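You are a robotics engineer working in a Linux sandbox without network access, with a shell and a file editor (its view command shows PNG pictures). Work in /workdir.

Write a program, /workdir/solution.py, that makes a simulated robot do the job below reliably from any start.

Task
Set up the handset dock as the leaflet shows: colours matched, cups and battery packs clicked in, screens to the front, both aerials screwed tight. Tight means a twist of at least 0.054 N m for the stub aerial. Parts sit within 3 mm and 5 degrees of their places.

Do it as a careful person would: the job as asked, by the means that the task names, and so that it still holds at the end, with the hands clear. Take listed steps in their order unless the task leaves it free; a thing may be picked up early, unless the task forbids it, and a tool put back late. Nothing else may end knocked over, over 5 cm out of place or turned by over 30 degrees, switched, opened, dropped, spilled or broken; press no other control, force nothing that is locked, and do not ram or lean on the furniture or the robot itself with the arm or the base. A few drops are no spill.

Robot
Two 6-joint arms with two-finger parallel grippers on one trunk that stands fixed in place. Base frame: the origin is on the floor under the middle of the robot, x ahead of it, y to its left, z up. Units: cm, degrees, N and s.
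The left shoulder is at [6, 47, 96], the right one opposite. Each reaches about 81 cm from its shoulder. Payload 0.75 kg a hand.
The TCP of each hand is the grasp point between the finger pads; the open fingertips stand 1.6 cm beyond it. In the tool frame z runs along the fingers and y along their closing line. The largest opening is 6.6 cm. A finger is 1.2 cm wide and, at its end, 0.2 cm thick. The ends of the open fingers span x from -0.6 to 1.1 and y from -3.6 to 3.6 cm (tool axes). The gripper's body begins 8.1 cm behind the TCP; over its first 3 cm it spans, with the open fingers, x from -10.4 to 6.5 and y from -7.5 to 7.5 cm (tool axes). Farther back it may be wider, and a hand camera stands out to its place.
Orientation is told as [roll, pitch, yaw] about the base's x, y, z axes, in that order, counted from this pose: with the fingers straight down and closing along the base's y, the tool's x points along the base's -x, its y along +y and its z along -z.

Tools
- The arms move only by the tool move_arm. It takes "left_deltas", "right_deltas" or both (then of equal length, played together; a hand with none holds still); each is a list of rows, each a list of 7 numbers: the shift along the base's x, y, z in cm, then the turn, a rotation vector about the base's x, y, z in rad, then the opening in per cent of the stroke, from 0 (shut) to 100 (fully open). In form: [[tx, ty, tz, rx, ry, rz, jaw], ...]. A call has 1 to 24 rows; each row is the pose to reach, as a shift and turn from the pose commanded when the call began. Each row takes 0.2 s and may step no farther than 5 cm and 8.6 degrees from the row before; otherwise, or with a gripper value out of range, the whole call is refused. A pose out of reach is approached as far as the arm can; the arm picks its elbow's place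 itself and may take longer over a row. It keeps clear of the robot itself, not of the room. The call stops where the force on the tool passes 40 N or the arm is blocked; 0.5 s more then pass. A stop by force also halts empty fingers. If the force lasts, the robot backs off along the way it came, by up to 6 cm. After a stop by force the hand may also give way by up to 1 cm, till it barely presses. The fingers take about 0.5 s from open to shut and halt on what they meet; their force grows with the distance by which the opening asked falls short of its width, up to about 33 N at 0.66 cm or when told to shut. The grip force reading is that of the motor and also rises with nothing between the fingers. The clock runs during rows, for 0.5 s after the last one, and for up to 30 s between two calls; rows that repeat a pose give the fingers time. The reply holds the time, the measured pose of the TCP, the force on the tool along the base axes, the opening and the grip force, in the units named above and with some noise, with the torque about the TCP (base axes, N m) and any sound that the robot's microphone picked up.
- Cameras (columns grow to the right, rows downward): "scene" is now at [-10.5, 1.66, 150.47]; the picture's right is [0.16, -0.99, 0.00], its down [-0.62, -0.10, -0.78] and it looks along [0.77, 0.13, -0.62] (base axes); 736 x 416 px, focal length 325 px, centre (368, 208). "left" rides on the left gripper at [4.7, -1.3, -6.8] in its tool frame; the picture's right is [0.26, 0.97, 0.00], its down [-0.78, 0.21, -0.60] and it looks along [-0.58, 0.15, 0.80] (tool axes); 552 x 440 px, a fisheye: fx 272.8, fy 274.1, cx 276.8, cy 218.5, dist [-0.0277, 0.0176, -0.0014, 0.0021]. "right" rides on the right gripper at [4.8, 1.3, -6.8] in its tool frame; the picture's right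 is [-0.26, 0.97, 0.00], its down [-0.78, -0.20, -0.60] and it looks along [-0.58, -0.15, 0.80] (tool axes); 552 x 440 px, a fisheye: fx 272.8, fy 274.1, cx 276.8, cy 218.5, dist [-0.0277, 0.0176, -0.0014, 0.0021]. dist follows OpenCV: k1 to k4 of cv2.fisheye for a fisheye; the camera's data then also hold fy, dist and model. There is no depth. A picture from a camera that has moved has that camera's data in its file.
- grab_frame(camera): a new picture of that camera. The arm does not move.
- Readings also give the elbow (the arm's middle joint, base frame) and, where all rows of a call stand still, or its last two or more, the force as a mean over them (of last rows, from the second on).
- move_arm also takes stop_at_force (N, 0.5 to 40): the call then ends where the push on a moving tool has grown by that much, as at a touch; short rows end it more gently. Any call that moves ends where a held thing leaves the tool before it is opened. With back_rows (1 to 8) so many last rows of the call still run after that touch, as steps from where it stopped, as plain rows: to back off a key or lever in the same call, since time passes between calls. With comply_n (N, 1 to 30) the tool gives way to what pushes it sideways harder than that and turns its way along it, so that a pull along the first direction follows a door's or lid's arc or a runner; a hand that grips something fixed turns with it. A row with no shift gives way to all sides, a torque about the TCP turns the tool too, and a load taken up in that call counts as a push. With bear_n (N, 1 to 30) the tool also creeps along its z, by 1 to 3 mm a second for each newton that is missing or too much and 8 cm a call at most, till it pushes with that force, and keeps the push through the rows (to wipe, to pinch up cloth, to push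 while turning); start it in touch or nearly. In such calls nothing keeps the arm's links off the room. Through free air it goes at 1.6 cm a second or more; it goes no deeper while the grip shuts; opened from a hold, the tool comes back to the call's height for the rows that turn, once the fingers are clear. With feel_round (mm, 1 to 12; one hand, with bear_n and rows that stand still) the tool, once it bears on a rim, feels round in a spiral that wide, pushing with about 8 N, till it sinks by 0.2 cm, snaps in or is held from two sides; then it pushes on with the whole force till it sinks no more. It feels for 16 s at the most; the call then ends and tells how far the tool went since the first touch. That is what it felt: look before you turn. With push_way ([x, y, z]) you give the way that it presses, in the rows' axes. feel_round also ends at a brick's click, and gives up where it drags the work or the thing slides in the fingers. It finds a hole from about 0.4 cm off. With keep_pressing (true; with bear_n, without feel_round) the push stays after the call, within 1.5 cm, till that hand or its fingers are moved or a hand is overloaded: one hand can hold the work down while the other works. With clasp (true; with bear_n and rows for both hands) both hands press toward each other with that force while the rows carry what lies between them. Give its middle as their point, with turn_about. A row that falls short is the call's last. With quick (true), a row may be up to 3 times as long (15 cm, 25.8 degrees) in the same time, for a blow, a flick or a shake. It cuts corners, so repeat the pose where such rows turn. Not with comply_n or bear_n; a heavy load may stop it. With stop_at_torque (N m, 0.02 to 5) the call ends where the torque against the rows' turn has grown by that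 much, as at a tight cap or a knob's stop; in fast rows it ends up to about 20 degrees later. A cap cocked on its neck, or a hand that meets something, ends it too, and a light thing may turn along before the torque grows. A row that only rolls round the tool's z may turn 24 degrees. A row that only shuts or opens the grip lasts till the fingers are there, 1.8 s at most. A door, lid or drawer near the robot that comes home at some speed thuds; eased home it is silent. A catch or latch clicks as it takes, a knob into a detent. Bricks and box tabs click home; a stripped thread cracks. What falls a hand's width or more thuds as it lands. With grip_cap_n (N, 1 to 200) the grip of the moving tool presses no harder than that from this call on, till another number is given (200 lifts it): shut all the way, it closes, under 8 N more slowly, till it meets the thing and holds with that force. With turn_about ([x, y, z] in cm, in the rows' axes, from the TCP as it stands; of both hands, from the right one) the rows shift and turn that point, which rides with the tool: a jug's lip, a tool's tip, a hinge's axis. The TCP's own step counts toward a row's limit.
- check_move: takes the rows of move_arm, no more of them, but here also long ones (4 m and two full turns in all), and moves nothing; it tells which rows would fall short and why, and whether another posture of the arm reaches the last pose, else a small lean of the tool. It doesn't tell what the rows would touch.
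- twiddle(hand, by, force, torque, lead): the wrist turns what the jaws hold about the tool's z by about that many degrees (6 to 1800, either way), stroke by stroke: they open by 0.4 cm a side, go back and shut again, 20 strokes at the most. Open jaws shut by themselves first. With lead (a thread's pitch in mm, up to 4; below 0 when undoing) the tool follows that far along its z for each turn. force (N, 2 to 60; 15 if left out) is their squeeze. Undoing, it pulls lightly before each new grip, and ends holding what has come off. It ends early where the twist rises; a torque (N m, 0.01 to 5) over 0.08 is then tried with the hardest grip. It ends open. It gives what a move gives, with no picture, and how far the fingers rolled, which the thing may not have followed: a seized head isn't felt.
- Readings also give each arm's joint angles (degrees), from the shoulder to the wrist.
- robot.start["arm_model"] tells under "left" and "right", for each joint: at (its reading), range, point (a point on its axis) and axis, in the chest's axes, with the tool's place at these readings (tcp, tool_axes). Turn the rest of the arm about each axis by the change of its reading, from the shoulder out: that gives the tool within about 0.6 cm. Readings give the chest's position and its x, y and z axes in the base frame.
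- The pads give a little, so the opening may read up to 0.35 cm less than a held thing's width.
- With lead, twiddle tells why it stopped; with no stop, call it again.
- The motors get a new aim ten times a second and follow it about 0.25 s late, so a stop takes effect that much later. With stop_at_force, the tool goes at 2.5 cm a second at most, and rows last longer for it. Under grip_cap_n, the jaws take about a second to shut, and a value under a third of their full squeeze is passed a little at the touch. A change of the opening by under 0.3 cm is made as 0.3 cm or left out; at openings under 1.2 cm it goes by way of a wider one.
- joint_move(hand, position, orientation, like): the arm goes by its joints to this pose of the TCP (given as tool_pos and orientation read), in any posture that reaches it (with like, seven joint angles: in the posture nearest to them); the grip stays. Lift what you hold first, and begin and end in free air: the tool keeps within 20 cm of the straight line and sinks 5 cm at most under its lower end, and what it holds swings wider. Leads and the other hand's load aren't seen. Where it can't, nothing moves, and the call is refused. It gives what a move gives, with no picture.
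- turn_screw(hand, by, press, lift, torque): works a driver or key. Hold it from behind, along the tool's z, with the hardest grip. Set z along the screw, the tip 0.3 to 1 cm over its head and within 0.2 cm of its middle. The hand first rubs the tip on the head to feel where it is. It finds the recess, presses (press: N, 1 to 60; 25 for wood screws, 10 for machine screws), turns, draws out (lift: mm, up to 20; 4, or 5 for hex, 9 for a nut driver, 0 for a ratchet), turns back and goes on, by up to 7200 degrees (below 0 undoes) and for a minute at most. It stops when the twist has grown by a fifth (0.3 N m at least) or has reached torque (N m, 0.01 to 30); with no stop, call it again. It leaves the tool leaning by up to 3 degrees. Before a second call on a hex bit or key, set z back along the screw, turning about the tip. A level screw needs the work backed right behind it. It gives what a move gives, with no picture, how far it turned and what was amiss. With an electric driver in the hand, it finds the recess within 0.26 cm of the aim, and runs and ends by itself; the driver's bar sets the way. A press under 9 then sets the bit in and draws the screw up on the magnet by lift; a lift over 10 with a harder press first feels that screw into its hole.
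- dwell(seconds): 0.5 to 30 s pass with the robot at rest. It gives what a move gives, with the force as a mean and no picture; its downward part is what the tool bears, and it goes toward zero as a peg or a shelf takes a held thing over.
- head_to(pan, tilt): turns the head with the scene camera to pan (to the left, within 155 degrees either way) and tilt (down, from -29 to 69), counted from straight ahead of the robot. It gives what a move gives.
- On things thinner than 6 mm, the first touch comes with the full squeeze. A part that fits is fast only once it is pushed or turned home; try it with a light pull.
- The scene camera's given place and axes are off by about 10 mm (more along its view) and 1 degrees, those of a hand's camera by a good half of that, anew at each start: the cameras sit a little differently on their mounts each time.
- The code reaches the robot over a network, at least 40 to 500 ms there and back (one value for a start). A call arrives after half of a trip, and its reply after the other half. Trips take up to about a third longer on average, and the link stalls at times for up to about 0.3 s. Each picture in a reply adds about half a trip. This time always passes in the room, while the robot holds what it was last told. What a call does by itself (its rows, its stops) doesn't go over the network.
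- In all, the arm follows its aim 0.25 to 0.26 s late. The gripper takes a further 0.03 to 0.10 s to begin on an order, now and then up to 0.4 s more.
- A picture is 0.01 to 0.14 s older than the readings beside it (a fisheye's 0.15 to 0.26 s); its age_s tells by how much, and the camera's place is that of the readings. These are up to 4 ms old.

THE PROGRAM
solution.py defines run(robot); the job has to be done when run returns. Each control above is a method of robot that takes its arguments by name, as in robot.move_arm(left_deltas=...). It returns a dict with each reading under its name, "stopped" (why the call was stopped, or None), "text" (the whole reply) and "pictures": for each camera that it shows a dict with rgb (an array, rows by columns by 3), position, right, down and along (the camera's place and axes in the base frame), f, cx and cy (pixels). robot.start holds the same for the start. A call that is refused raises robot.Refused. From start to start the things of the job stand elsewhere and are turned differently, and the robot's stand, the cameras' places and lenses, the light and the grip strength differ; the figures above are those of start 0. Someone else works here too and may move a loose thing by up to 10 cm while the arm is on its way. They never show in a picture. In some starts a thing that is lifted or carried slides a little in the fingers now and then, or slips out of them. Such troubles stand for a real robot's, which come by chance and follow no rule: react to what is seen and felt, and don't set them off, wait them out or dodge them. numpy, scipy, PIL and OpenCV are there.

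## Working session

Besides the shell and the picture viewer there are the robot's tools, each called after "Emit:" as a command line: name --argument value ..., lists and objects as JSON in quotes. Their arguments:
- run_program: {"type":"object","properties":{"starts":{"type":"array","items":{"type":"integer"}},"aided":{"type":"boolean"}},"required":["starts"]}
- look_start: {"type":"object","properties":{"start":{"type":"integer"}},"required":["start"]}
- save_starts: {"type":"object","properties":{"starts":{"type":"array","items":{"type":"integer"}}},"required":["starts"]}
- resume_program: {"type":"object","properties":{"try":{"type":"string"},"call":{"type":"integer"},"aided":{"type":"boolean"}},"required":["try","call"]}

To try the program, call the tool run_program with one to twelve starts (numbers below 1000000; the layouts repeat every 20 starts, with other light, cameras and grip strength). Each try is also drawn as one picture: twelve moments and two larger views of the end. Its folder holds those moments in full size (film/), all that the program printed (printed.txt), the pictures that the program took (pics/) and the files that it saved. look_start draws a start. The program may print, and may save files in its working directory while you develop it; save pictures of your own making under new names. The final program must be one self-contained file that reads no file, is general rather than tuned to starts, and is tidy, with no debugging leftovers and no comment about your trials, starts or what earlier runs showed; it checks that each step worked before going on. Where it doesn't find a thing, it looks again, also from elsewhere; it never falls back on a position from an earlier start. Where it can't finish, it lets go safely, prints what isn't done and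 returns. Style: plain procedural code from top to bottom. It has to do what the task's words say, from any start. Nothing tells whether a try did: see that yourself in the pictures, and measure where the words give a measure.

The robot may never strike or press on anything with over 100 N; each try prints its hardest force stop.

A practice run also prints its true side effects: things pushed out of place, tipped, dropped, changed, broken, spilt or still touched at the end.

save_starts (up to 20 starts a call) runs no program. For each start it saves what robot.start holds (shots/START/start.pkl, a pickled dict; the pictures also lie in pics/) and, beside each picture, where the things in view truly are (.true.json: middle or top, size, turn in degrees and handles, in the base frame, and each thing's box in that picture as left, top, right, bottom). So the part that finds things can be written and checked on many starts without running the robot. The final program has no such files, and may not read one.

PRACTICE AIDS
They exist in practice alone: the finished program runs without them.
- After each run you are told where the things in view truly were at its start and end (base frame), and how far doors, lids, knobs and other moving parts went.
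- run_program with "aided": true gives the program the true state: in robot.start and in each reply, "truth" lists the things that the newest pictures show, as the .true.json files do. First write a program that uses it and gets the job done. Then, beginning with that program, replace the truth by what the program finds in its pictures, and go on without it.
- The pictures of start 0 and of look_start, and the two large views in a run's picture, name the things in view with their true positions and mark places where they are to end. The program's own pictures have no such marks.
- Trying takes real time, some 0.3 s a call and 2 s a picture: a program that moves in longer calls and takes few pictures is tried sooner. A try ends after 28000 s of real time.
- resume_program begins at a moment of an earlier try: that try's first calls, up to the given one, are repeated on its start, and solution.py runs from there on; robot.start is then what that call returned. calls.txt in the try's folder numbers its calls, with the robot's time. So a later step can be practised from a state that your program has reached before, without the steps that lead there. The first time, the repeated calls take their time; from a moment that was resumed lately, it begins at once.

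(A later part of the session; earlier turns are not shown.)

```bash
cd /workdir && cat src/e_a_plan.py src/e_b_handle.py
```

```text
# ---------------------------------------------------------------- planning grasps

# For each kind: closing axis, width, the point between the pads, how far the fingertips reach past it, and a cost.
GRIPS = dict(
    handset=[(Y, 5.2, (0, 0, z), 0.7, 0.06 * abs(z - 6.5)) for z in (3, 5, 7, 9, 11)],
    cup=[(X, 3.8, (0, y, 2.2), 0.6, 0.3 * abs(y)) for y in (-1.5, 0, 1.5)] + [(X, 3.8, (0, 0, 2.1), 0.1, 0.7)]
    + [(Z, 4.2, (0, y, 2.1), 0.5, 0.7) for y in (-2.85, 2.85)] + [(Y, 6.2, (0, 0, 2.1), 0.6, 1.5)],
    pack=[(Y, 4.2, (1.55, 0, z), 0.65, 0.3 * abs(z)) for z in (-1.5, 0, 1.5)]
    + [(Y, 4.2, (1.15, 0, z), 0.15, 1.0) for z in (-1.5, 1.5)],
    stylus=[(Y, 0.98, (0, 0, 9.0), 0.7, 0.1), (Y, 0.74, (0, 0, 6.8), 0.7, 0.03), (Y, 0.74, (0, 0, 5), 0.7, 0), (Y, 0.74, (0, 0, 6), 0.1, 0.7)],
    aerial=[(Y, 1.08, (0, 0, z), 0.7, 0.04 * abs(z - 6)) for z in (7.6, 6)] + [(Y, 1.08, (0, 0, 5.5), 0.2, 0.7)])

STROKE_JAW = 2.4


def grasps_of(thing):
    """Tool poses in the thing's axes, with the widths, the openings to come with, and the costs."""
    poses, widths, costs = [], [], []
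    for closing, width, point, past, cost in GRIPS[thing["kind"]]:
        for side in (closing, -closing):
            along = np.roll(closing, 1)
            axes = turn(closing, np.arange(0, 360, 15)) @ frame(np.c_[np.cross(side, along), side, along])
            poses += list(shift(*point) @ axes @ shift(-PAD[0], 0, past - FINGER[0, 0]))
            widths, costs = widths + [width] * len(axes), costs + [cost] * len(axes)
    poses, widths = np.array(poses), np.array(widths)
    jaws = np.minimum(widths + 2.4, WIDEST)
    own = hand_room(where(thing) @ poses, jaws, [other for other in placed() if other is thing or rides_on(other, thing["name"])])
    keep = own > 0.25
    return dict(pose=poses[keep], width=widths[keep], jaw=jaws[keep], cost=(costs + (1 - own) ** 2)[keep])


def spins_of(thing):
    """The turns that leave the thing looking the same."""
    return turn(Z, np.arange(0, 360, 15 if thing["is_rod"] else 360))


def hover_height(thing, poses, tools):
    """How far above these tool poses the fingertips, and the thing in them, are clear of what they work on."""
    top = apply(poses, corners(thing))[..., 2].max(-1)
    return np.maximum(top - apply(tools, FINGER[0, 0] * Z)[..., 2] + 1.5, 4.5)


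def rate(hand, thing, tools, jaws, heights):
    """What it costs the hand to work on the thing at these tool poses and come from so far above them."""
    cost = np.full(len(tools), np.inf)
    index = np.flatnonzero(tools[:, 2, 2] < 0.2)
    cost[index] = strain(joints_for(hand, tools[index])) + 0.15 * (1 + tools[index, 2, 2])
    index = np.flatnonzero(np.isfinite(cost))
    cost[index] += 0.3 * strain(joints_for(hand, lifted(tools[index], heights[index])), 26)
    index = np.flatnonzero(np.isfinite(cost))
    others = [other for other in placed() if other is not thing and not rides_on(other, thing["name"])]
    for some in np.array_split(index, 1 + len(index) // 3000):
        space = hand_room(tools[some], jaws[some], others)
        cost[some] += np.where(space > 0.2, 2 * (1 - space) ** 2, np.inf)
    return cost


def rate_grasps(hand, thing, poses, grasps):
    """For each pose of the thing and each grasp, the least cost, and the pose spun so as to have it."""
    spun = poses[:, None, None] @ spins_of(thing)[:, None]
    tools = spun @ grasps["pose"]
    shape = tools.shape[:3]
    cost = rate(hand, thing, tools.reshape(-1, 4, 4), np.broadcast_to(grasps["jaw"], shape).ravel(),
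                hover_height(thing, spun, tools).ravel()).reshape(shape)
    return cost.min(1), spun[np.arange(len(poses))[:, None], cost.argmin(1), 0]


def free_arcs(hand, aerial, pose, grasps):
    """For each grasp, the widest arc through which the hand can turn the aerial: its anticlockwise end and its width (degrees)."""
    tools = pose @ turn(Z, np.arange(0, 360, 5))[:, None] @ grasps["pose"]
    count = tools.size // 16
    free = rate(hand, aerial, tools.reshape(-1, 4, 4), np.full(count, STROKE_JAW), np.full(count, 4.5)).reshape(72, -1) < 1.6
    runs = np.zeros((144, free.shape[1]), int)
    for k, row in enumerate([*free, *free]):
        runs[k] = row * (runs[k - 1] + 1)
    return 5 * runs.argmax(0), 5 * np.clip(runs.max(0) - 1, 0, 24)


def view_cost(hand, grasps):
    """What it costs to aim a rod's end, which the hand's camera has to see past the fingertips."""
    end, tips = (point - ARM[hand]["mount"][:3, 3] for point in (inv(grasps["pose"])[:, :3, 3], FINGER[0, 0] * Z))
    clear = np.degrees(np.arctan2(end[:, 0], end[:, 2]) - np.arctan2(tips[0], tips[2]))
    return np.where(clear < 9, 5, 0.012 * np.abs(clear - 22))


def free_stations(thing):
    """Poses in which the thing could be set down on the board for a new grasp, and their costs."""
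    spheres = fill(thing["middle"] - thing["half"], thing["middle"] + thing["half"], min(thing["half"].min(), 1.3))
    blocks = blocks_of(other for other in placed()
                       if other["kind"] != "ground" and other is not thing and not rides_on(other, thing["name"]))
    poses, costs = [], []
    for up, cost in RESTS[thing["kind"]]:
        if cost is not None:
            yaws = [0] if thing["is_rod"] and up is Z else np.arange(0, 360, 30)
            some = resting(thing, up, grid([-12.5, 0], np.arange(-36, 37, 6.0), yaws))
            keep = (ground_height(apply(some, corners(thing)) * 1.02) == 0).all(1)
            keep &= room(apply(some, spheres[:, :3]), spheres[:, 3], np.full(len(spheres), 2.2), blocks) >= 1
            poses += list(some[keep])
            costs += [cost] * keep.sum()
    return np.array(poses).reshape(-1, 4, 4), np.array(costs)


def plan(thing, goal):
    """The first move on the cheapest way to bring the thing to the goal, setting it down for new grasps if need be.

    Returns the hand, the grasp, the poses to take it from and to, and whether that is the goal; None if there is no way.
    """
    grasps = grasps_of(thing)
    poses, rest_costs = np.array([where(thing), goal]), np.zeros(2)
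    for with_stations in (False, True):
        if with_stations:
            poses, rest_costs = (np.concatenate(pair) for pair in zip((poses, rest_costs), free_stations(thing)))
        costs, spun = (np.stack(column, 1) for column in zip(*[rate_grasps(hand, thing, poses, grasps) for hand in HANDS]))
        costs = costs + grasps["cost"] / 2
        for pose in thing["failed"]:
            costs[:2] += 0.6 * (norm((grasps["pose"] - pose).reshape(-1, 16)) < 0.5)
        costs[1] = 1.5 * costs[1] + 0.8 * grasps["cost"] + 0.4 * (1 + (goal @ grasps["pose"])[:, 2, 2])
        for side, hand in enumerate(HANDS if thing["is_rod"] else ()):
            costs[1, side] += view_cost(hand, grasps)
            if thing["kind"] == "aerial":
                end, width = free_arcs(hand, thing, goal, grasps)
                costs[1, side] += 90 / (width + 1)
                spun[1, side] = goal @ turn(Z, end - 0.2 * width)
        to_go = np.full(len(poses), np.inf)
        to_go[1] = 0
        for _ in range(3 * with_stations):
            onward = (costs + to_go[:, None, None]).min(0)
            to_go[2:] = (costs[2:] + onward).min((1, 2)) + 1.5 + rest_costs[2:]
        total = costs[0] + costs + (to_go + 0.01 * norm(poses[:, :3, 3] - poses[0, :3, 3]))[:, None, None]
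        if total.min() < 2:
            break
    if not np.isfinite(total.min()):
        return None
    stop, side, k = np.unravel_index(total.argmin(), total.shape)
    grasp = {key: value[k] for key, value in grasps.items()}
    dev_note("plan", thing["name"], HANDS[side], "total", total.min(), "pick", costs[0, side, k], "place", costs[stop, side, k], "to", apply(poses[stop], thing["middle"]), poses[stop][2, :3], "grasp", apply(grasp["pose"], PAD), "dir", (spun[0, side, k] @ grasp["pose"])[:3, 2], (spun[stop, side, k] @ grasp["pose"])[:3, 2], np.degrees(joints_for(HANDS[side], spun[stop, side, k] @ grasp["pose"])).round())  # DEV
    return HANDS[side], grasp, spun[0, side, k], spun[stop, side, k], stop == 1


def plan_pinch(handset):
    """How to pinch the standing handset with its pack, or None.

    Returns the hand, its poses (in the handset's axes) to come down in and to pinch in, and the height to come from.
    Where the arm is too short for a square pinch, it comes down askew and the handset leans towards it in its cup.
    """
    leans = np.array([(0, pitch) for pitch in range(-20, 21, 5)] + [(7, pitch) for pitch in (-5, -2.5, 0, 2.5)])
    rolls = np.arange(-60, 61, 2.5)
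    variant, y, z, roll, flip = grid(np.arange(len(leans)), [-0.7, 0, 0.7], [0, 0.3, 0.6, 1.3], rolls, [-90, 90]).T
    lean, pitch = leans[variant.astype(int)].T
    poses = turn(Y, -lean) @ frame(place=np.c_[np.full(len(y), 0.5), y, BAY_MIDDLE + z]) @ turn(X, roll) @ turn(Y, pitch)
    poses = poses @ turn(Z, flip) @ frame(STRAIGHT_DOWN) @ shift(*-PAD)
    tools, jaws = where(handset) @ poses, np.full(len(poses), WIDEST)
    own, heights = hand_room(tools, jaws, [handset] + riders(handset)), hover_height(handset, where(handset), tools)
    to_enter = 0.5 * (pitch / 20) ** 2 + 0.1 * np.hypot(y, z) + np.where((own > 0.25) & (lean == 0), (1 - own) ** 2, np.inf)
    to_pinch = (pitch / 4) ** 2 + 0.5 * (lean / 7) ** 2 + 2 * y ** 2 + np.where(z < 1, 4 * z ** 2, np.inf)
    to_enter, to_pinch = (np.reshape([cost + rate(hand, handset, tools, jaws, above) for hand in HANDS], (2, -1, 2 * len(rolls)))
                          for cost, above in ((to_enter, heights), (to_pinch, 0 * heights)))
    total = to_enter.min(1) + to_pinch.min(1)
    side, k = np.unravel_index(total.argmin(), total.shape)
    entry, pinch = (k + total.shape[1] * cost[side, :, k].argmin() for cost in (to_enter, to_pinch))
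    dev_note("pinch", handset["name"], HANDS[side], total.min(), "entry", pitch[entry], y[entry], z[entry], "pinch", lean[pinch], pitch[pinch], y[pinch], z[pinch], "roll", roll[k], np.degrees(joints_for(HANDS[side], np.array([lifted(tools[entry], heights[entry]), tools[entry], tools[pinch]]))[:, 2]).round())  # DEV
    return (HANDS[side], poses[entry], poses[pinch], heights[entry]) if np.isfinite(total.min()) else None


# ---------------------------------------------------------------- handling parts

def forget(thing):
    if is_placed(thing):
        thing["last_seen"] = where(thing)
    thing.update(on=None, at=None)
    dev_note("FORGET", thing["name"])  # DEV


def find(thing):
    """Looks for a thing from several sides, first where it was last seen and then all over the table."""
    forget(thing)
    near = np.zeros(2) if thing["last_seen"] is None else apply(thing["last_seen"], thing["middle"])[:2]
    pictures, margin = [], 0
    for _ in range(4):
        if margin < 0.25:
            pictures += look_at(np.r_[near, 2], HANDS, (22, 32), pictures)
            margin = search(thing, pictures, near - 14, near + 14) if len(pictures) > 1 else 0
            near = centre(thing)[:2] if margin else near
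    for _ in range(2):
        if not margin:
            for x, y in grid([-12, 8], [-36, -18, 0, 18, 36]):
                pictures += look_at(np.array([x, y, 2.0]), HANDS, (26, 36), pictures[-1:])
            margin = search(thing, pictures) or search(thing, pictures, (-23, -55), (30, 55))
    dev_note("FOUND", thing["name"], margin, margin and centre(thing), margin and where(thing)[2, :3])  # DEV
    for rider in [rider for rider in riders(thing) if margin and not is_clicked(rider)]:
        before = rider["at"]
        fit(sorted(pictures, key=lambda picture: norm(picture["pose"][:3, 3] - centre(thing)))[:4], rider, leeway(0.2, 2), 4)
        rider["at"] = before
        if centre(rider)[2] < ground_height(centre(rider)) or (rider["shown"] > 40 and not is_confirmed(rider)):
            forget(rider)
    return margin > 0


def holds(hand, thing):
    return thing["on"] == hand and opening(hand) > min(0.8 * thing["half"].min(), 0.3)


def is_in_place(picture, host):
    """Sees where the dock or a handset on the board lies now. Tells whether nothing speaks against its being about where it was."""
    if host is THINGS["dock"]:
        return track(picture, host, DOCK_LEEWAY) or not is_refuted(host)
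    if track(picture, host, SLIDING) is False:
        forget(host)
    return is_placed(host)


def inspect(hand, thing, host=None):
    """Sees how the thing lies in the fingers, and where the thing lies that is to take it. Tells whether both are about as expected."""
    if not holds(hand, thing):
        return False
    picture = look(hand)
    if track(picture, thing, leeway([0.25, 0.08, 0.25], [1.5, 4, 1.5], tool(hand)[:3, :3]), 3.5) is False:
        return False
    return host is None or is_in_place(picture, host)


def pick(hand, thing, grasp):
    """Takes the thing with this grasp and lifts it. Tells whether the hand then holds it."""
    planned = where(thing) @ grasp["pose"]
    height = hover_height(thing, where(thing), planned)
    park(other_hand(hand))
    if not travel(hand, joints_for(hand, lifted(planned, height)), grasp["jaw"]):
        return False
    for is_down in (False, True):
        if track(look(hand), thing, rest_leeway(thing, where(thing)), 1 if is_down else 3) is False:
            thing["failed"].append(grasp["pose"])
            forget(thing)
            break
        target = min(where(thing) @ spins_of(thing) @ grasp["pose"], key=lambda pose: norm(between(planned, pose)[3:]))
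        error = between(planned, target, PAD)
        if norm(error[:3]) > (0.6 if is_down else 1.0) or norm(error[3:]) > 0.2:
            break
        planned = target
        if not is_down and not descend(hand, lifted(target, 0.1), 0.2):
            thing["failed"].append(grasp["pose"])
            break
        if is_down:
            settle(hand, target, 0.13, 5, upright=0.7)
            grip(hand, 0, grip_cap_n=200)
            if abs(opening(hand) + 0.1 - grasp["width"]) > 0.35:
                thing["failed"].append(grasp["pose"])
                grip(hand, grasp["jaw"])
                break
            error, across = between(target, tool(hand), PAD), tool(hand)[:3, 1]
            error = np.r_[across * (error[:3] @ across), error[3:] - across * (error[3:] @ across)]
            attach(thing, hand, moved(target @ inv(grasp["pose"]), error, apply(target, PAD)))
            rise(hand, height)
            return True
    dev_note("NOPICK", thing["name"], opening(hand))  # DEV
    rise(hand, planned[2, 3] + height - tool(hand)[2, 3])
    return False


def come_down(hand, host, target, height, jaw):
    """Brings the open hand from so far above down to the pose target(), which goes with the host. Tells whether it got there."""
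    park(other_hand(hand))
    if not travel(hand, joints_for(hand, lifted(target(), height)), jaw):
        return False
    if not is_in_place(look(hand), host) or not descend(hand, target(), 0.25):
        return False
    settle(hand, target(), 0.2, 4)
    return True


def carry(hand, thing, pose):
    """Brings the held thing over this pose. Tells whether it got there with it."""
    target = pose @ inv(thing["at"])
    height = hover_height(thing, pose, target)
    for share in (1, 1, 0.85, 0.7):
        joints = joints_for(hand, lifted(target, share * height))
        if holds(hand, thing) and np.isfinite(strain(joints, 20)) and travel(hand, joints):
            return holds(hand, thing)
    return False


def let_go(hand, thing, jaw, onto=None):
    """Eases the hand, opens it and draws it up."""
    nudge(hand, tool(hand), push=np.zeros(3))
    height = hover_height(thing, where(thing), tool(hand))
    attach(thing, onto)
    grip(hand, jaw)
    rise(hand, height)


def put_down(hand, thing, pose, jaw):
    """Sets the held thing, which hangs over this pose, down in it."""
    target = pose @ inv(thing["at"])
    descend(hand, lifted(target, 0.3), 0.25)
    settle(hand, lifted(target, 0.4), 0.2, 3, apply(inv(target), apply(pose, thing["middle"]) * [1, 1, 0]))
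    for depth in (0, 0.15, 0.4, 0.7):
        before = tool(hand)[2, 3] - target[2, 3]
        nudge(hand, lifted(target, -depth), push=np.zeros(3))
        dev_part("down", hand, thing, pose)  # DEV
        after = tool(hand)[2, 3] - target[2, 3]
        if after < -0.1 or (depth > 0 and before - 0.03 < after < 0.3):
            break
    was_held = holds(hand, thing)
    let_go(hand, thing, jaw)
    set_pose(thing, shift(*(centre(thing) - apply(pose, thing["middle"])) * [1, 1, 0]) @ pose)
    if not was_held:
        forget(thing)


def set_aside(hand, thing, jaw):
    """Frees the hand: sets the thing down on the board if it is still held, and else notes that it is lost."""
    dev_note("ASIDE", thing["name"], opening(hand))  # DEV
    poses, costs = free_stations(thing)
    for fall in (0, 0.5, 1, 1.5):
        if holds(hand, thing) and len(poses):
            rated, spun = rate_grasps(hand, thing, lifted(poses, fall), dict(pose=inv(thing["at"])[None], jaw=np.array([jaw])))
            total = costs + rated[:, 0] + 0.2 * norm((spun[:, 0] - where(thing))[:, :3, :3].reshape(-1, 9))
            if np.isfinite(total).any() and carry(hand, thing, spun[total.argmin(), 0]):
                inspect(hand, thing)
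                put_down(hand, thing, spun[total.argmin(), 0], jaw)
                if fall:
                    forget(thing)
                return
    forget(thing)
    grip(hand, WIDEST)


def give_up(hand, thing, grasp):
    """Sets the thing aside, so that it can be taken in another way."""
    thing["failed"].append(grasp["pose"])
    set_aside(hand, thing, grasp["jaw"])


def has_stayed(hand, thing, seat, weights, within):
    """Looks, from elsewhere too if need be, whether the thing that was let go is within so many cm of its seat."""
    host, pictures, seen = THINGS[thing["on"]], [look(hand)], None
    for attempt in range(3):
        if attempt:
            pictures += look_at(centre(thing), [hand], unlike=pictures)
        set_pose(thing, seat())
        track(pictures[-1], host, DOCK_LEEWAY if host["name"] == "dock" else SLIDING)
        if track(pictures[-1], thing, weights):
            seen = where(thing)
            dev_part("LEFT", hand, thing, seat())  # DEV
            if (np.abs(apply(inv(seat()) @ seen, corners(thing)) - corners(thing)) < within).all():
                set_pose(thing, seat())
                return True
    if seen is None:
        forget(thing)
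    else:
        attach(thing, None, seen)
    return False


def fetch(thing, goal_of, host=None):
    """Brings a loose thing over its goal in the host. Returns the hand that holds it there, the grasp and the goal, or None."""
    for _ in range(12):
        if is_refuted(THINGS["dock"]) and not relocate_dock():
            return None
        if not all(other is None or is_placed(other) or find(other) for other in (thing, host)):
            return None
        goal = goal_of()
        move = None if goal is None else plan(thing, goal)
        if move is None:
            return None
        hand, grasp, start, stop, is_goal = move
        set_pose(thing, start)
        if not pick(hand, thing, grasp):
            continue
        if not carry(hand, thing, stop) or not inspect(hand, thing, host if is_goal else None):
            set_aside(hand, thing, grasp["jaw"])
        elif is_goal:
            return hand, grasp, stop
        else:
            put_down(hand, thing, stop, grasp["jaw"])
    return None
```

```bash
cd /workdir && cat src/e_bb_seat.py src/e_c_job.py
```

```text
# ---------------------------------------------------------------- seating parts

HOPS = [np.zeros(3)] * 3 + [apply(turn(Z, 140 * k), (0.2 + 0.02 * k) * X) for k in range(9)]     # where to aim, try by try


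def socket_error(thing, goal, socket, point=(0, 0, 0)):
    """How far the thing is from its goal, in the socket's axes: the shift at a point of the socket, and the turn."""
    return between(np.eye(4), inv(socket) @ where(thing) @ inv(goal) @ socket, point)


def corners_to_try(hand, socket):
    """The socket's corners, first the one that is nearest to the arm's shoulder."""
    return np.sign(apply(inv(socket), ARM[hand]["base"][:3, 3])[:2]) * np.array([(1, 1), (-1, -1), (1, -1), (-1, 1)])


def slip_in(hand, thing, seat, half, depth, corner, host, firmly, overshoot):
    """Brings a box-shaped plug into its socket: one corner dips in, slides into the socket's corner, and the rest follows.

    seat() gives the thing's goal and the socket: the middle of its floor, with z up. Tells whether the plug went in.
    """
    outward = np.r_[corner, 0]
    tip = outward * np.r_[half, 0]

    def aim(lean, inset, height):
        goal, socket = seat()
        step = np.r_[height * Z - inset * outward, np.cross(Z, outward / np.r_[half, 1]) * 0.15 * lean]
        return socket @ moved(np.eye(4), step, tip) @ inv(socket) @ goal @ inv(thing["at"])

    def push(lean, inset, height, down, aside):
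        socket = seat()[1]
        nudge(hand, aim(lean, inset, height), socket[:3, :3] @ (aside * outward - down * Z), apply(socket, tip), rest=1)
        dev_seat(f"push {lean} {inset} {height:.2f} {down} {aside}", hand, thing, seat, tip)  # DEV

    descend(hand, aim(1, 0.35, depth + 0.7), 0.2)
    if not inspect(hand, thing, host):
        return False
    point = apply(inv(aim(1, 0.35, depth)) @ seat()[1], tip + depth * Z)
    settle(hand, aim(1, 0.35, depth + 0.3), 0.15, 6, point)
    dev_seat("hover", hand, thing, seat, tip)  # DEV
    for height, down in ((depth - 0.05, 0), (depth - 0.3, 0), (depth - 0.35, 2.5)):
        push(1, 0.35, height, down, 0)
    for aside in firmly * np.array([0.3, 0.6, 1]):
        push(1, 0, depth - 0.45, 3, aside)
        if (socket_error(thing, *seat(), tip)[:2] * corner).max() > overshoot:
            return False
    for lean in (0.5, 0):
        push(lean, 0, depth - 0.5, 3.5, 0.75 * firmly)
    push(0, 0, depth - 0.68, 4, 0)
    return socket_error(thing, *seat())[2] < depth - 0.2


def press_home(hand, thing, seat):
    """Presses the held thing straight down, harder and harder, till it clicks."""
    clicks, righting = LINK["clicks"], np.zeros(6)
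    for force in range(7, 32, 4):
        goal, socket = seat()
        target = goal @ inv(thing["at"])
        went = nudge(hand, moved(target, righting, socket[:3, 3]), -force * Z, socket[:3, 3], rest=2)
        dev_seat(f"press {force}", hand, thing, seat)  # DEV
        if LINK["clicks"] > clicks or not went:
            break
        righting[3:] += 0.7 * between(tool(hand), target)[3:]
    return LINK["clicks"] > clicks


def over_seat(thing, seat, height, aside):
    """The tool pose that holds the thing so high over its seat and so far aside."""
    goal, socket = seat()
    return socket @ shift(*(height * Z + aside)) @ inv(socket) @ goal @ inv(thing["at"])


def sinks_to(hand, thing, seat, height, aside, forces):
    """Lowers the held thing with these pushes (N) in turn. Tells whether it came down to this height over its seat."""
    for force in forces:
        nudge(hand, over_seat(thing, seat, height, aside), -force * Z, where(thing)[:3, 3])
        dev_seat(f"lower {height:.2f} {force}", hand, thing, seat)  # DEV
        if socket_error(thing, *seat())[2] < height + 0.3:
            return True
    return False


def pass_rim(hand, thing, seat, rim):
    """Lowers the held thing past a rim that is so high over its seat on the dock. Tells whether it got by.

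    Where it comes down on the rim, the next try makes up for how far off it came, and later ones feel about.
    """
    allowance = np.zeros(3)
    for hop in HOPS:
        dev_note("ATTEMPT", thing["name"], hand, hop, allowance)  # DEV
        descend(hand, over_seat(thing, seat, rim + 0.6, hop + allowance), 0.2)
        if not inspect(hand, thing, THINGS["dock"]):
            return False
        settle(hand, over_seat(thing, seat, rim + 0.35, hop + allowance), 0.1, 6, thing["at"][:3, 3], 0.3)
        dev_seat("hover", hand, thing, seat)  # DEV
        if sinks_to(hand, thing, seat, rim - 0.48, hop + allowance, (0, 1.5, 2 if thing["is_rod"] else 4)):
            return True
        error = socket_error(thing, *seat())[:3]
        allowance = np.clip(allowance - (error - hop) * [0.7, 0.7, 0], -0.35, 0.35)
        rise(hand, max(rim + 0.8 - error[2], 0.3))
    return False


def lower_into(hand, thing, seat, depth, inside=np.zeros(3)):
    """Lowers the held thing into a socket that is so deep, keeping so far aside once in. Tells whether it went down to the floor."""
    for _ in range(3):
        if not pass_rim(hand, thing, seat, depth):
            break
        if all(sinks_to(hand, thing, seat, height, inside, (0, 3, 7)) for height in np.linspace(depth - 0.5, 0, 2 + int(depth / 1.2))[1:]):
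            return sinks_to(hand, thing, seat, 0, np.zeros(3), [4]) or holds(hand, thing)
        if thing["is_rod"] and socket_error(thing, *seat())[2] < depth - 1:
            return True
        rise(hand, depth + 0.8 - socket_error(thing, *seat())[2])
    return False


def set_on_stud(hand, aerial, seat):
    """Lowers the held aerial on to its stud. Tells whether it has dropped into the thread."""
    for _ in range(3):
        if not pass_rim(hand, aerial, seat, STUD_HEIGHT - NUT_HEIGHT):
            break
        sinks_to(hand, aerial, seat, 0.3, socket_error(aerial, *seat())[:3] * [1, 1, 0], [1.5])
        if not inspect(hand, aerial, THINGS["dock"]):
            break
        error = socket_error(aerial, *seat())
        dev_seat("ON", hand, aerial, seat)  # DEV
        if 0.2 < error[2] < 0.62 and norm(error[:2]) < 0.35:
            return True
        rise(hand, 1)
    return False


def screw_down(hand, aerial, seat, held_at):
    """Turns the aerial that stands on its stud between the fingers, stroke by stroke, and lets go.

    Tells whether it is down on the stud's nut and tight: its twist has stopped three strokes running,
    or the hard grip has slid round it for turns on end, which takes more twist than is asked for.
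    """
    home, height = seat()[1][:3, 3], socket_error(aerial, *seat())[2]
    start, width = (value[0] for value in free_arcs(hand, aerial, seat()[0], dict(pose=held_at[None])))
    start = (start + 180) % 360 - 180
    dev_note("arc", start, width)  # DEV

    def angle():
        return np.degrees(between(seat()[0] @ held_at, tool(hand))[5])

    def arc(last, drift=np.zeros(3)):
        shares = np.linspace(0, 1, 2 + int(abs(last - angle()) / 7))
        turns = turn(Z, angle() + shares * (last - angle()))
        return frame(place=np.outer(shares, drift)) @ lifted(seat()[0], THREAD_LENGTH) @ turns @ held_at

    stops, misses, turned, is_tight = 0, 0, 0, False
    while not is_tight and misses < 2 and turned < 2500:
        grip(hand, 0, grip_cap_n=28)
        before, drift = angle(), np.clip(home - seat()[1][:3, 3], -0.6, 0.6) * [1, 1, 0]
        sweep(hand, arc(start - width, drift), -1.5 * Z, stop_at_torque=0.06 + 0.01 * min(stops, 2))
        stops = stops + 1 if "torque" in (LINK["reading"]["stopped"] or "") else 0
        turned += max(before - angle(), 30)
        misses = misses + 1 if opening(hand) < 0.5 else 0
        dev_note("stroke", before, angle(), turned, stops, LINK["reading"][hand + "_moment"], opening(hand), drift, LINK["reading"][hand + "_finger_force"])  # DEV
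        grip(hand, STROKE_JAW)
        picture = dict(look(hand), pinned=True)
        misses += 2 * (not is_in_place(picture, THINGS["dock"]))
        set_pose(aerial, lifted(seat()[0], max(height - turned / 3600, 0)))
        track(picture, aerial, leeway([0.1, 0.1, 0.3], [2, 2, 0.1]))
        is_tight = socket_error(aerial, *seat())[2] < 0.25 and not misses and (stops >= 3 or turned > 2300)
        dev_seat("free", hand, aerial, seat)  # DEV
        if not is_tight and misses < 2:
            sweep(hand, arc(start), rest=1)
            settle(hand, arc(start)[-1], 0.2, 2)
    for _ in range(2 if is_tight and seat()[1][1, 3] < 0 else 0):  # DEV
        sweep(hand, arc(start), rest=1)  # DEV
        settle(hand, arc(start)[-1], 0.2, 2)  # DEV
        grip(hand, 0, grip_cap_n=200)  # DEV
        sweep(hand, arc(start - min(width, 45)), -1.5 * Z)  # DEV
        dev_note("stroke EXTRA", LINK["reading"][hand + "_moment"])  # DEV
        grip(hand, STROKE_JAW)  # DEV
        track(dict(look(hand), pinned=True), aerial, leeway([0.1, 0.1, 0.3], [2, 2, 0.1]))  # DEV
    rise(hand, hover_height(aerial, where(aerial), tool(hand)))
    return is_tight


# ---------------------------------------------------------------- the steps

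def cup_seat(colour):
    return where(THINGS["dock"]) @ shift(0, BAYS[colour], DOCK_TOP - POCKET_DEPTH)


def handset_seat(colour):
    return cup_seat(colour) @ shift(0, 0, CUP_FLOOR)


def pack_seat(handset, proud=PACK_PROUD):
    """Where the pack lies in the handset; before it is clicked in, it stands proud."""
    return where(handset) @ shift(BAY_FLOOR + proud, 0, BAY_MIDDLE)


def stylus_seat(colour):
    return where(THINGS["dock"]) @ shift(-3.6, BAYS[colour] - 5, DOCK_TOP - HOLE_DEPTH)


def aerial_seat(side):
    return where(THINGS["dock"]) @ shift(*STUDS[side], DOCK_TOP + NUT_HEIGHT)


def fit_cup(colour):
    """Clicks the cup into its pocket."""
    cup, dock = THINGS[colour + " cup"], THINGS["dock"]

    def seat():
        return cup_seat(colour), cup_seat(colour)
    held = fetch(cup, lambda: cup_seat(colour), dock)
    if held is None:
        return False
    hand, grasp, _ = held
    clicks = LINK["clicks"]
    for corner in corners_to_try(hand, seat()[1]):
        dev_note("ATTEMPT", cup["name"], hand, corner)  # DEV
        if slip_in(hand, cup, seat, np.array([1.9, 3.1]), POCKET_DEPTH, corner, dock, 2.6, 0.6) and LINK["clicks"] == clicks:
            press_home(hand, cup, seat)
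        if LINK["clicks"] > clicks:
            let_go(hand, cup, grasp["jaw"], "dock")
            set_pose(cup, cup_seat(colour))
            return True
        rise(hand, 3)
    give_up(hand, cup, grasp)
    return False


def lies_open(handset):
    return where(handset)[2, 0] > 0.9


def set_on_board(handset, up):
    """Sets the handset down at a free spot of the board with this axis up."""
    poses = free_stations(handset)[0]
    poses = poses[poses[:, 2, :3] @ up > 0.9]
    if not len(poses):
        return False
    middles = apply(poses, handset["middle"])
    goal = poses[(np.abs(np.abs(middles[:, 1]) - 27) + 0.3 * norm(middles - centre(handset))
                  + 3 * norm(poses[:, :3, 1] - where(handset)[:3, 1])).argmin()]
    held = fetch(handset, lambda: goal)
    if held is not None:
        put_down(held[0], handset, goal, held[1]["jaw"])
    return held is not None and is_placed(handset)


def lay_pack(handset):
    """Lays a pack loosely into the handset's bay, which no hand can reach well enough once the handset stands."""
    pack = min((pack for pack in of_kind("pack") if pack["on"] is None),
               key=lambda pack: 10 * len(pack["failed"]) + (norm(centre(pack) - centre(handset)) if is_placed(pack) else 200))
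    if not is_placed(pack) and not find(pack):
        return False
    if not (lies_open(handset) and plan(pack, pack_seat(handset))) and not set_on_board(handset, X):
        return False

    def seat():
        return pack_seat(handset, 0), pack_seat(handset, 0) @ turn(Y, 90)
    held = fetch(pack, lambda: pack_seat(handset) if lies_open(handset) else None, handset)
    if held is None:
        return False
    hand, grasp, _ = held
    for corner in corners_to_try(hand, seat()[1]):
        dev_note("ATTEMPT", pack["name"], hand, corner)  # DEV
        if slip_in(hand, pack, seat, np.array([3.02, 1.8]), 1.3 - BAY_FLOOR, corner, handset, 1.0, 1.2):
            let_go(hand, pack, grasp["jaw"], handset["name"])
            return has_stayed(hand, pack, lambda: pack_seat(handset), leeway(0.2, 3), [0.6, 0.35, 0.35])
        rise(hand, 3)
        if not is_placed(handset):
            break
    give_up(hand, pack, grasp)
    return False


def fit_handset(colour):
    """Stands the handset, with a pack lying in it, in its cup."""
    handset, dock = THINGS[colour + " handset"], THINGS["dock"]
    if not is_placed(handset) and not find(handset):
        return False
    if not riders(handset) and not lay_pack(handset):
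        return False

    def seat():
        return handset_seat(colour), handset_seat(colour)
    held = fetch(handset, lambda: handset_seat(colour) if riders(handset) else None, dock)
    if held is None:
        return False
    hand, grasp, _ = held
    if not lower_into(hand, handset, seat, CUP_HEIGHT - CUP_FLOOR, 0.15 * X):
        give_up(hand, handset, grasp)
        return False
    let_go(hand, handset, grasp["jaw"], "dock")
    return has_stayed(hand, handset, lambda: handset_seat(colour), leeway([0.2, 0.15, 0.2], [1, 2, 2]), [1.2, 0.8, 0.6])


def pinch(handset):
    """Pinches the standing handset from front and back. Tells whether its pack has clicked in."""
    if not riders(handset) or (is_refuted(THINGS["dock"]) and not relocate_dock()):
        return False
    move = plan_pinch(handset) if is_placed(handset) or find(handset) else None
    if move is None or not riders(handset) or where(handset)[2, 2] < 0.9:
        return False
    hand, entry, pose, height = move
    pack, clicks, thickness, level = riders(handset)[0], LINK["clicks"], WIDEST, (where(handset) @ entry)[2, 3] + height
    if come_down(hand, THINGS[handset["on"] or handset["name"]], lambda: where(handset) @ entry, height, WIDEST):
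        for depth in (0, 0.4):
            settle(hand, lifted(where(handset) @ pose, -depth), 0.2, 4, upright=1)
            grip(hand, 4.6)
            grip(hand, 0, grip_cap_n=10)
            grip(hand, 0, grip_cap_n=200)
            thickness = opening(hand)
            dev_note("PINCH", thickness, between(where(handset) @ pose, tool(hand), PAD))  # DEV
            grip(hand, 4.6)
            if LINK["clicks"] > clicks or thickness < CLICKED_THICKNESS:
                break
        settle(hand, where(handset) @ entry, 0.5, 1)
        grip(hand, WIDEST)
    rise(hand, level - tool(hand)[2, 3])
    if thickness < CLICKED_THICKNESS - 0.5:
        forget(pack)
        attach(handset, None)
    elif LINK["clicks"] > clicks or thickness < CLICKED_THICKNESS:
        set_pose(pack, pack_seat(handset, 0))
    return is_clicked(pack)


def click_pack(colour):
    """Clicks the pack into the handset in its cup. If the arm can't do it there, the handset is taken out for it and put back."""
    handset = THINGS[colour + " handset"]
    if not any(is_clicked(pack) for pack in riders(handset)):
        if handset["on"] != "dock" and not persist(fit_handset, colour):
            return False
        if not (pinch(handset) or pinch(handset) or (riders(handset) and set_on_board(handset, Z) and pinch(handset))):
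            return False
    return handset["on"] == "dock" or persist(fit_handset, colour)


def fit_stylus(colour):
    """Stands the stylus in its hole."""
    stylus, dock = THINGS[colour + " stylus"], THINGS["dock"]
    held = fetch(stylus, lambda: stylus_seat(colour), dock)
    if held is None:
        return False
    hand, grasp, stop = held
    spin = turn(Z, np.degrees(between(stylus_seat(colour), stop)[5]))

    def seat():
        return stylus_seat(colour) @ spin, stylus_seat(colour)
    if not lower_into(hand, stylus, seat, HOLE_DEPTH):
        give_up(hand, stylus, grasp)
        return False
    let_go(hand, stylus, grasp["jaw"], "dock")
    return has_stayed(hand, stylus, lambda: seat()[0], leeway([0.3, 0.3, 0.4], [3, 3, 0.1]), [1.3, 1.3, 0.6])


def fit_aerial(side):
    """Sets an aerial on the stud and screws it tight."""
    dock = THINGS["dock"]
    is_taken = any(aerial["on"] == "dock" and norm(centre(aerial) - aerial_seat(side)[:3, 3]) < 8 for aerial in of_kind("aerial"))
    if is_taken or not relocate_dock():
        return False
    aerial = min((aerial for aerial in of_kind("aerial") if aerial["on"] is None),
                 key=lambda aerial: norm(centre(aerial) - aerial_seat(side)[:3, 3]) if is_placed(aerial) else 200)
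    held = fetch(aerial, lambda: aerial_seat(side), dock)
    if held is None:
        return False
    hand, grasp, stop = held
    spin = turn(Z, np.degrees(between(aerial_seat(side), stop)[5]))

    def seat():
        return aerial_seat(side) @ spin, aerial_seat(side)
    if not set_on_stud(hand, aerial, seat):
        give_up(hand, aerial, grasp)
        return False
    held_at = inv(aerial["at"])
    attach(aerial, "dock")
    for _ in range(3):
        if screw_down(hand, aerial, seat, held_at):
            set_pose(aerial, seat()[0])
            return True
        relocate_dock()
        if not has_stayed(hand, aerial, lambda: lifted(seat()[0], THREAD_LENGTH / 2), leeway([0.2, 0.2, 0.3], [2, 2, 0.1]), [1, 1, 0.7]):
            break
        height = hover_height(aerial, seat()[0], seat()[0] @ held_at)
        if not come_down(hand, dock, lambda: lifted(seat()[0], THREAD_LENGTH) @ held_at, height, grasp["jaw"]):
            break
    return False


# ---------------------------------------------------------------- the job

def wake(robot):
    LINK.update(robot=robot, reading=robot.start, clicks=0)
    add_kit()
    dev_wrap(robot)  # DEV
    for hand in HANDS:
        ARM[hand] = dict(base=SHOULDER[hand], offset=np.zeros(6), mount=MOUNT[hand], aim=sensed(hand), astray=True,
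                         bias=np.zeros(6), jaw=WIDEST)
        if hand not in robot.start["pictures"]: continue  # DEV
        ARM[hand]["given_mount"] = inv(tool(hand)) @ given_pose(robot.start["pictures"][hand])


def survey():
    """Finds the dock, calibrates the arms on it and looks for all parts. Tells whether work can begin."""
    for hand in HANDS:
        set_aim(hand, PARKED)
    dock = find_dock()
    if dock is None:
        return False
    for hand in HANDS:
        ARM[hand]["base"] = ARM[hand]["stand"] = inv(dock) @ SHOULDER[hand]
    pictures = []
    for hand, side in zip(HANDS, (1, -1)):
        if not calibrate(hand):
            return False
        for x, y in ((-10, 16), (2, 24), (2, 35), (-9, 32)):
            pictures += look_at(np.array([x, side * y, 2.0]), [hand], (27, 34), pictures[-1:], steep=3)
        park(hand)
    kinds = ("handset", "cup", "stylus", "pack", "aerial")
    margins = [(thing, search(thing, pictures)) for kind in kinds for thing in of_kind(kind)]
    dev_note("survey", *[f"\n   {thing['name']} {margin:.2f} {is_placed(thing) and centre(thing)}" for thing, margin in margins])  # DEV
    LINK["working"] = True  # DEV
    return all(margin >= 0.1 or find(thing) for thing, margin in margins)


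def persist(step, *arguments):
    """Tries a step till it is done, but not for ever."""
    return any(step(*arguments) for _ in range(5))


def run(robot):
    steps = [("finding the dock and its parts", survey)]
    for kind, step in (("cup", fit_cup), ("handset", fit_handset), ("handset's pack", click_pack), ("stylus", fit_stylus)):
        steps += [(f"the {colour} {kind}", step, colour) for colour in ("green", "blue", "yellow")]
    steps += [(f"the {side} aerial", fit_aerial, side) for side in STUDS]
    wake(robot)
    dev_resume(robot, steps)  # DEV
    while steps and persist(*steps[0][1:]):
        dev_step(steps)  # DEV
        steps.pop(0)
    for hand in HANDS:
        park(hand)
    dev_end(steps)  # DEV
    print("Not done: " + ", ".join(step[0] for step in steps) if steps else "The dock is set up.")
```

```bash
cd /workdir && cat src/dev.py && cat dev/sm.py dev/l.sh dev/mk.sh && python3 dev/sm.py 025
```

```text
import pickle as _pk, time as _tm, os as _os
np.set_printoptions(suppress=True, linewidth=220, precision=2)
DEV = dict(n=0, calls=0, fits=0)


def dev_note(*a):
    a = [round(float(x), 2) if isinstance(x, (float, np.floating)) else x for x in a]
    open('log.txt', 'a').write(f"[{DEV['calls']} {LINK['reading']['t']:.0f}s cpu{_tm.process_time():.0f}] " + ' '.join(map(str, a)) + '\n')


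def dev_state():
    return dict(ARM={h: dict(a) for h, a in ARM.items()}, things={n: {k: t[k] for k in t if k not in ('low', 'high', 'outline', 'paint', 'tint', 'is_rod', 'planes', 'owner', 'middle', 'half')} for n, t in THINGS.items()},
                link={k: v for k, v in LINK.items() if k not in ('robot', 'reading', 'pattern')}, reading={k: v for k, v in LINK['reading'].items() if k not in ('pictures', 'text', 'truth', 'arm_model')}, calls=DEV['calls'])


def dev_picture(camera, picture):
    DEV['calls'] += 1
    picture['id'] = (DEV['calls'], camera)
    _pk.dump((DEV['calls'], dev_state()), open('states.pkl', 'ab'))


def dev_fit(pictures, movable, poses, steps):
    DEV['fits'] += 1
    _pk.dump(dict(n=DEV['fits'], pics=[(p.get('id'), p['pose']) for p in pictures], names=[t['name'] for t, _ in movable], prior=[w for _, w in movable], poses=poses, steps=steps, state=dev_state()), open('fits.pkl', 'ab'))
    dev_note('    fit', DEV['fits'], [p.get('id', (0,))[0] for p in pictures], *[f"| {t['name']} {t['support']:.2f} {t['shown']:.0f} {s[:3]} {np.degrees(s[3:]).round(1)}" for (t, _), s in zip(movable, steps)],
             'cam', steps[len(movable), :3], np.degrees(steps[len(movable), 3:]).round(1))
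    if len(pictures) == 1 and pictures[0].get('id', (0,))[0] == DEV['calls'] and LINK.get('working'):
        for t, _ in movable:
            dev_truth(t)


_STD = ('tool_pos', 'orientation', 'contact_force', 'mean force', 'moment', 'finger_gap', 'finger_force', 'joint angles', 'elbow', 'joints allow')


def dev_call(name, arguments, reply):
    DEV['calls'] += 1
    odd = [l for l in reply['text'].split('\n') if l and not any(s in l for s in _STD) and not l.startswith(('t:', 'chest', 'head pan', 'truth', 'stops so far'))]
    if odd or reply['stopped']:
        dev_note('  !!', name, reply['stopped'], odd)
    h = arguments.get('hand') or ('left' if 'left_deltas' in arguments else 'right')
    if 'aim' in ARM.get(h, {}):
        _pk.dump(dict(n=DEV['calls'], h=h, name=name, q=sensed(h), tool=tool(h), bias=ARM[h]['bias'], before=ARM[h]['aim'], rows=arguments.get(h + '_deltas'),
                      F=reply.get(h + '_mean force', reply[h + '_contact_force']), M=reply[h + '_moment'], gap=opening(h), t=reply['t']), open('calls.pkl', 'ab'))


def dev_part(tag, hand, thing, goal, point=(0, 0, 0)):
    e = between(np.eye(4), inv(goal) @ where(thing), point)
    r = LINK['reading']
    dev_note('      ', tag, e[:3], np.degrees(e[3:]).round(1), 'F', np.round(r.get(hand + '_mean force', r[hand + '_contact_force'])), 'M', r[hand + '_moment'], 'gap', opening(hand))


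def dev_step(steps):
    dev_note('DONE', steps[0][0])
    _pk.dump((DEV['calls'], len(steps) - 1, dev_state()), open('steps.pkl', 'ab'))


def dev_end(steps):
    dev_note('END', [s[0] for s in steps])
    for hand in HANDS if LINK.get('working') else ():
        pics = look_at(np.array([0, 0, 8.0]), [hand], (30, 38))
        for t in DEV.get('truth') or []:
            dev_note('   final', t['name'], t['centre'] - LINK['origin'], 'yaw', t.get('yaw', 0) + 90, 'tilt', t.get('tilt'))
        park(hand)


def dev_resume(robot, steps):
    """On a resumed try, takes up the state that was saved at the end of the step with the same clock reading."""
    if robot.start.get('t', 0) < 5:
        return
    import glob
    best = None
    for path in sorted(p for p in glob.glob('/workdir/runs/*/steps.pkl') if p.split('/')[3] >= '022'):
        f = open(path, 'rb')
        try:
            while True:
                n, left, s = _pk.load(f)
                miss = sum(norm(np.subtract(s['reading'][h + '_tool_pos'], robot.start[h + '_tool_pos'])) for h in HANDS) + 0.05 * abs(s['reading']['t'] - robot.start['t'])
                if best is None or miss < best[0]:
                    best = miss, path, n, left, s
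        except EOFError:
            pass
    miss, path, n, left, s = best
    ARM.update(s['ARM']); LINK.update(s['link'], robot=robot); DEV['calls'] = n
    dev_note('RESUMED', path, n, miss)
    for name, t in s['things'].items():
        THINGS[name].update(t)
    del steps[:len(steps) - left]


def dev_seat(tag, hand, thing, seat, point=(0, 0, 0)):
    e = socket_error(thing, *seat(), point)
    r = LINK['reading']
    dev_note('      ', tag, e[:3], np.degrees(e[3:]).round(1), 'F', np.round(r.get(hand + '_mean force', r[hand + '_contact_force'])), 'gap', opening(hand))


def dev_wrap(robot):
    plain = robot.grab_frame

    def grab_frame(camera):
        r = plain(camera=camera)
        DEV['truth'] = r.get('truth')
        return r
    robot.grab_frame = grab_frame
    for t in robot.start.get('truth') or []:
        if t['name'] == 'charging dock' and 'origin' not in LINK:
            LINK['origin'] = np.array([t['centre'][0], t['centre'][1], 75.6])


def dev_truth(thing, tag=''):
    name = {'pack': 'battery pack', 'aerial': 'stub aerial', 'fixture': 'charging dock'}.get(thing['kind'], thing['name'])
    found = [t for t in DEV.get('truth') or [] if t['name'] == name]
    if found and 'origin' in LINK and is_placed(thing):
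        t = min(found, key=lambda t: norm(t['centre'] - LINK['origin'] - centre(thing)))
        dev_note('      TRUTH', tag, thing['name'], t['centre'] - LINK['origin'], 'mine-true', centre(thing) - t['centre'] + LINK['origin'], 'yaw', t['yaw'] + 90, 'tilt', t.get('tilt'))
import sys,re,glob
for d in sorted(glob.glob(f'/workdir/runs/{sys.argv[1]}_start*')):
    out=[];cur={};t0=0
    for l in open(d+'/log.txt'):
        m=re.match(r'\[(\d+) (\d+)s cpu(\d+)\]\s+(.*)',l)
        if not m: continue
        n,t,s=int(m[1]),int(m[2]),m[4]
        for key,tag in (('plan ','p'),('ATTEMPT','a'),('NOPICK','NOPICK'),('FORGET','F'),('ASIDE','ASIDE'),('stroke','s'),('PINCH','P'),('FOUND','found'),('arc ','arc')):
            if s.startswith(key): cur[tag]=cur.get(tag,0)+1
        if s.startswith('!!'):
            for key in ('left the tool','thud','crack','blocked','force','reach'):
                if key in s: cur[key]=cur.get(key,0)+1
        if s.startswith(('DONE','END')):
            name=''.join(w[0] if i==0 else w[:4] for i,w in enumerate(s.split()[2:])) if s.startswith('DONE') else 'END'
            name=name.replace('handpack','pack')
            out.append(f"{name[:7]}@{n}({' '.join(k+str(v) for k,v in cur.items())})");cur={};t0=t
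    print(d.split('/')[-1],' '.join(out))
# usage: l.sh RUN_startS [from-pattern] [max lines] [exclude-pattern] ; shows the log after the survey
awk -v p="${2:-plan}" '$0~p{on=1} on' /workdir/runs/$1*/log.txt | grep -Ev "guess|${4:-zzz}" | sed -e 's/ cpu[0-9]*//; s/  */ /g; s/\[ /[/g; s/ \]/]/g; s/ cam \[.*//; s/-0\. /0. /g; s/\. / /g; s/\.\]/]/g' | cut -c1-210 | head -${3:-150}
# usage: mk.sh [job file] ; "final" strips the DEV lines
cd /workdir/src
if [ "$1" = final ]; then cat a_base.py b_shapes.py c_vision.py d_motion.py e_*.py | grep -v '# DEV$' > ../solution.py
else cat a_base.py dev.py b_shapes.py c_vision.py d_motion.py e_*.py $1 > ../solution.py; fi
cd ..; python3 -c "import solution" && wc -l solution.py
025_start40 tdockan@68() gcup@125(p2 a1) bcup@190(p2 a1) ycup@245(p2 a1) ghand@349(p4 a3) bhand@439(p4 a2) yhand@558(p5 a2) gpack@577(P1) bpack@591(P1) ypack@607(P1) gstyl@638(p1 a1) bstyl@670(p1 a1) ystyl@699(p1 a1) laeri@970(p2 a2 arc1 s40) raeri@1233(p1 a1 arc1 s44) END@1235()
025_start43 tdockan@71() gcup@103(p1 a1) bcup@137(p1 a1) ycup@171(p1 a1) ghand@417(p5 a15 ASIDE1) bhand@504(p4 a2) yhand@594(p4 a2) gpack@608(P1) bpack@623(P1) ypack@639(P1) gstyl@668(p1 a1) bstyl@699(p1 a1) ystyl@727(p1 a1) laeri@893(p2 a1 arc2 s20) raeri@1015(p1 a2 arc1 s17) END@1018()
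025_start46 tdockan@67() gcup@100(p1 a1) bcup@162(p2 a1) ycup@195(p1 a1) ghand@282(p4 a2) bhand@368(p4 a2) yhand@457(p4 a2) gpack@474(P1) bpack@488(P1) ypack@503(P1) gstyl@533(p1 a1) bstyl@568(p1 a1) ystyl@598(p1 a1) laeri@787(p2 a1 arc1 s28) raeri@999(p3 a3 ASIDE2 arc1 s21) END@1001()
025_start47 tdockan@68() gcup@127(p2 a1) bcup@191(p2 a1) ycup@246(p2 a1) ghand@329(p4 a2) bhand@411(p4 a2) yhand@523(p5 a2) gpack@645(P5 p2 a1) bpack@661(P1) ypack@676(P1) gstyl@710(p1 a1) bstyl@742(p1 a1) ystyl@774(p1 a1) laeri@1084(p2 a2 arc1 s47) raeri@1321(p1 a1 arc1 s40) END@1323()
025_start48 tdockan@68() gcup@105(p1 a1) bcup@164(p2 a1) ycup@197(p1 a1) ghand@286(p4 a2) bhand@374(p4 a2) yhand@470(p4 a2) gpack@488(P1) bpack@503(P1) ypack@521(P1) gstyl@552(p1 a1) bstyl@790(p2 F5 NOPICK1 found4 a1) ystyl@820(p1 a1) laeri@969(p2 a1 arc1 s20) raeri@1138(p1 a1 arc1 s23) END@1140()
025_start49 tdockan@71() gcup@133(p3 NOPICK1 a1) bcup@197(p2 a1) ycup@255(p2 a1) ghand@339(p4 a2) bhand@422(p4 a2) yhand@540(p5 a2) gpack@559(P1) bpack@576(P1) ypack@591(P1) gstyl@623(p1 a1) bstyl@656(p1 a1) ystyl@693(p2 NOPICK1 a1) laeri@988(p2 a3 arc1 s42) raeri@1223(p1 a1 arc1 s41) END@1225()
025_start52 tdockan@342(F2 found2) gcup@376(p1 a1) bcup@434(p2 a1) ycup@490(p2 a1) ghand@574(p4 a2) bhand@661(p4 a2) yhand@757(p4 a2) gpack@772(P1) bpack@788(P1) ypack@804(P1) gstyl@831(p1 a1) bstyl@861(p1 a1) ystyl@895(p1 a1) laeri@1136(p2 a2 arc1 s35) raeri@1330(p2 a2 ASIDE1 arc2 s21) END@1333()
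025_start58 tdockan@70() gcup@103(p1 a1) bcup@160(p2 a1) ycup@194(p1 a1) ghand@280(p4 a2) bhand@372(p6 NOPICK2 a2) END@931(p24 ASIDE19 left the tool4 F8 found4 thud1)
```

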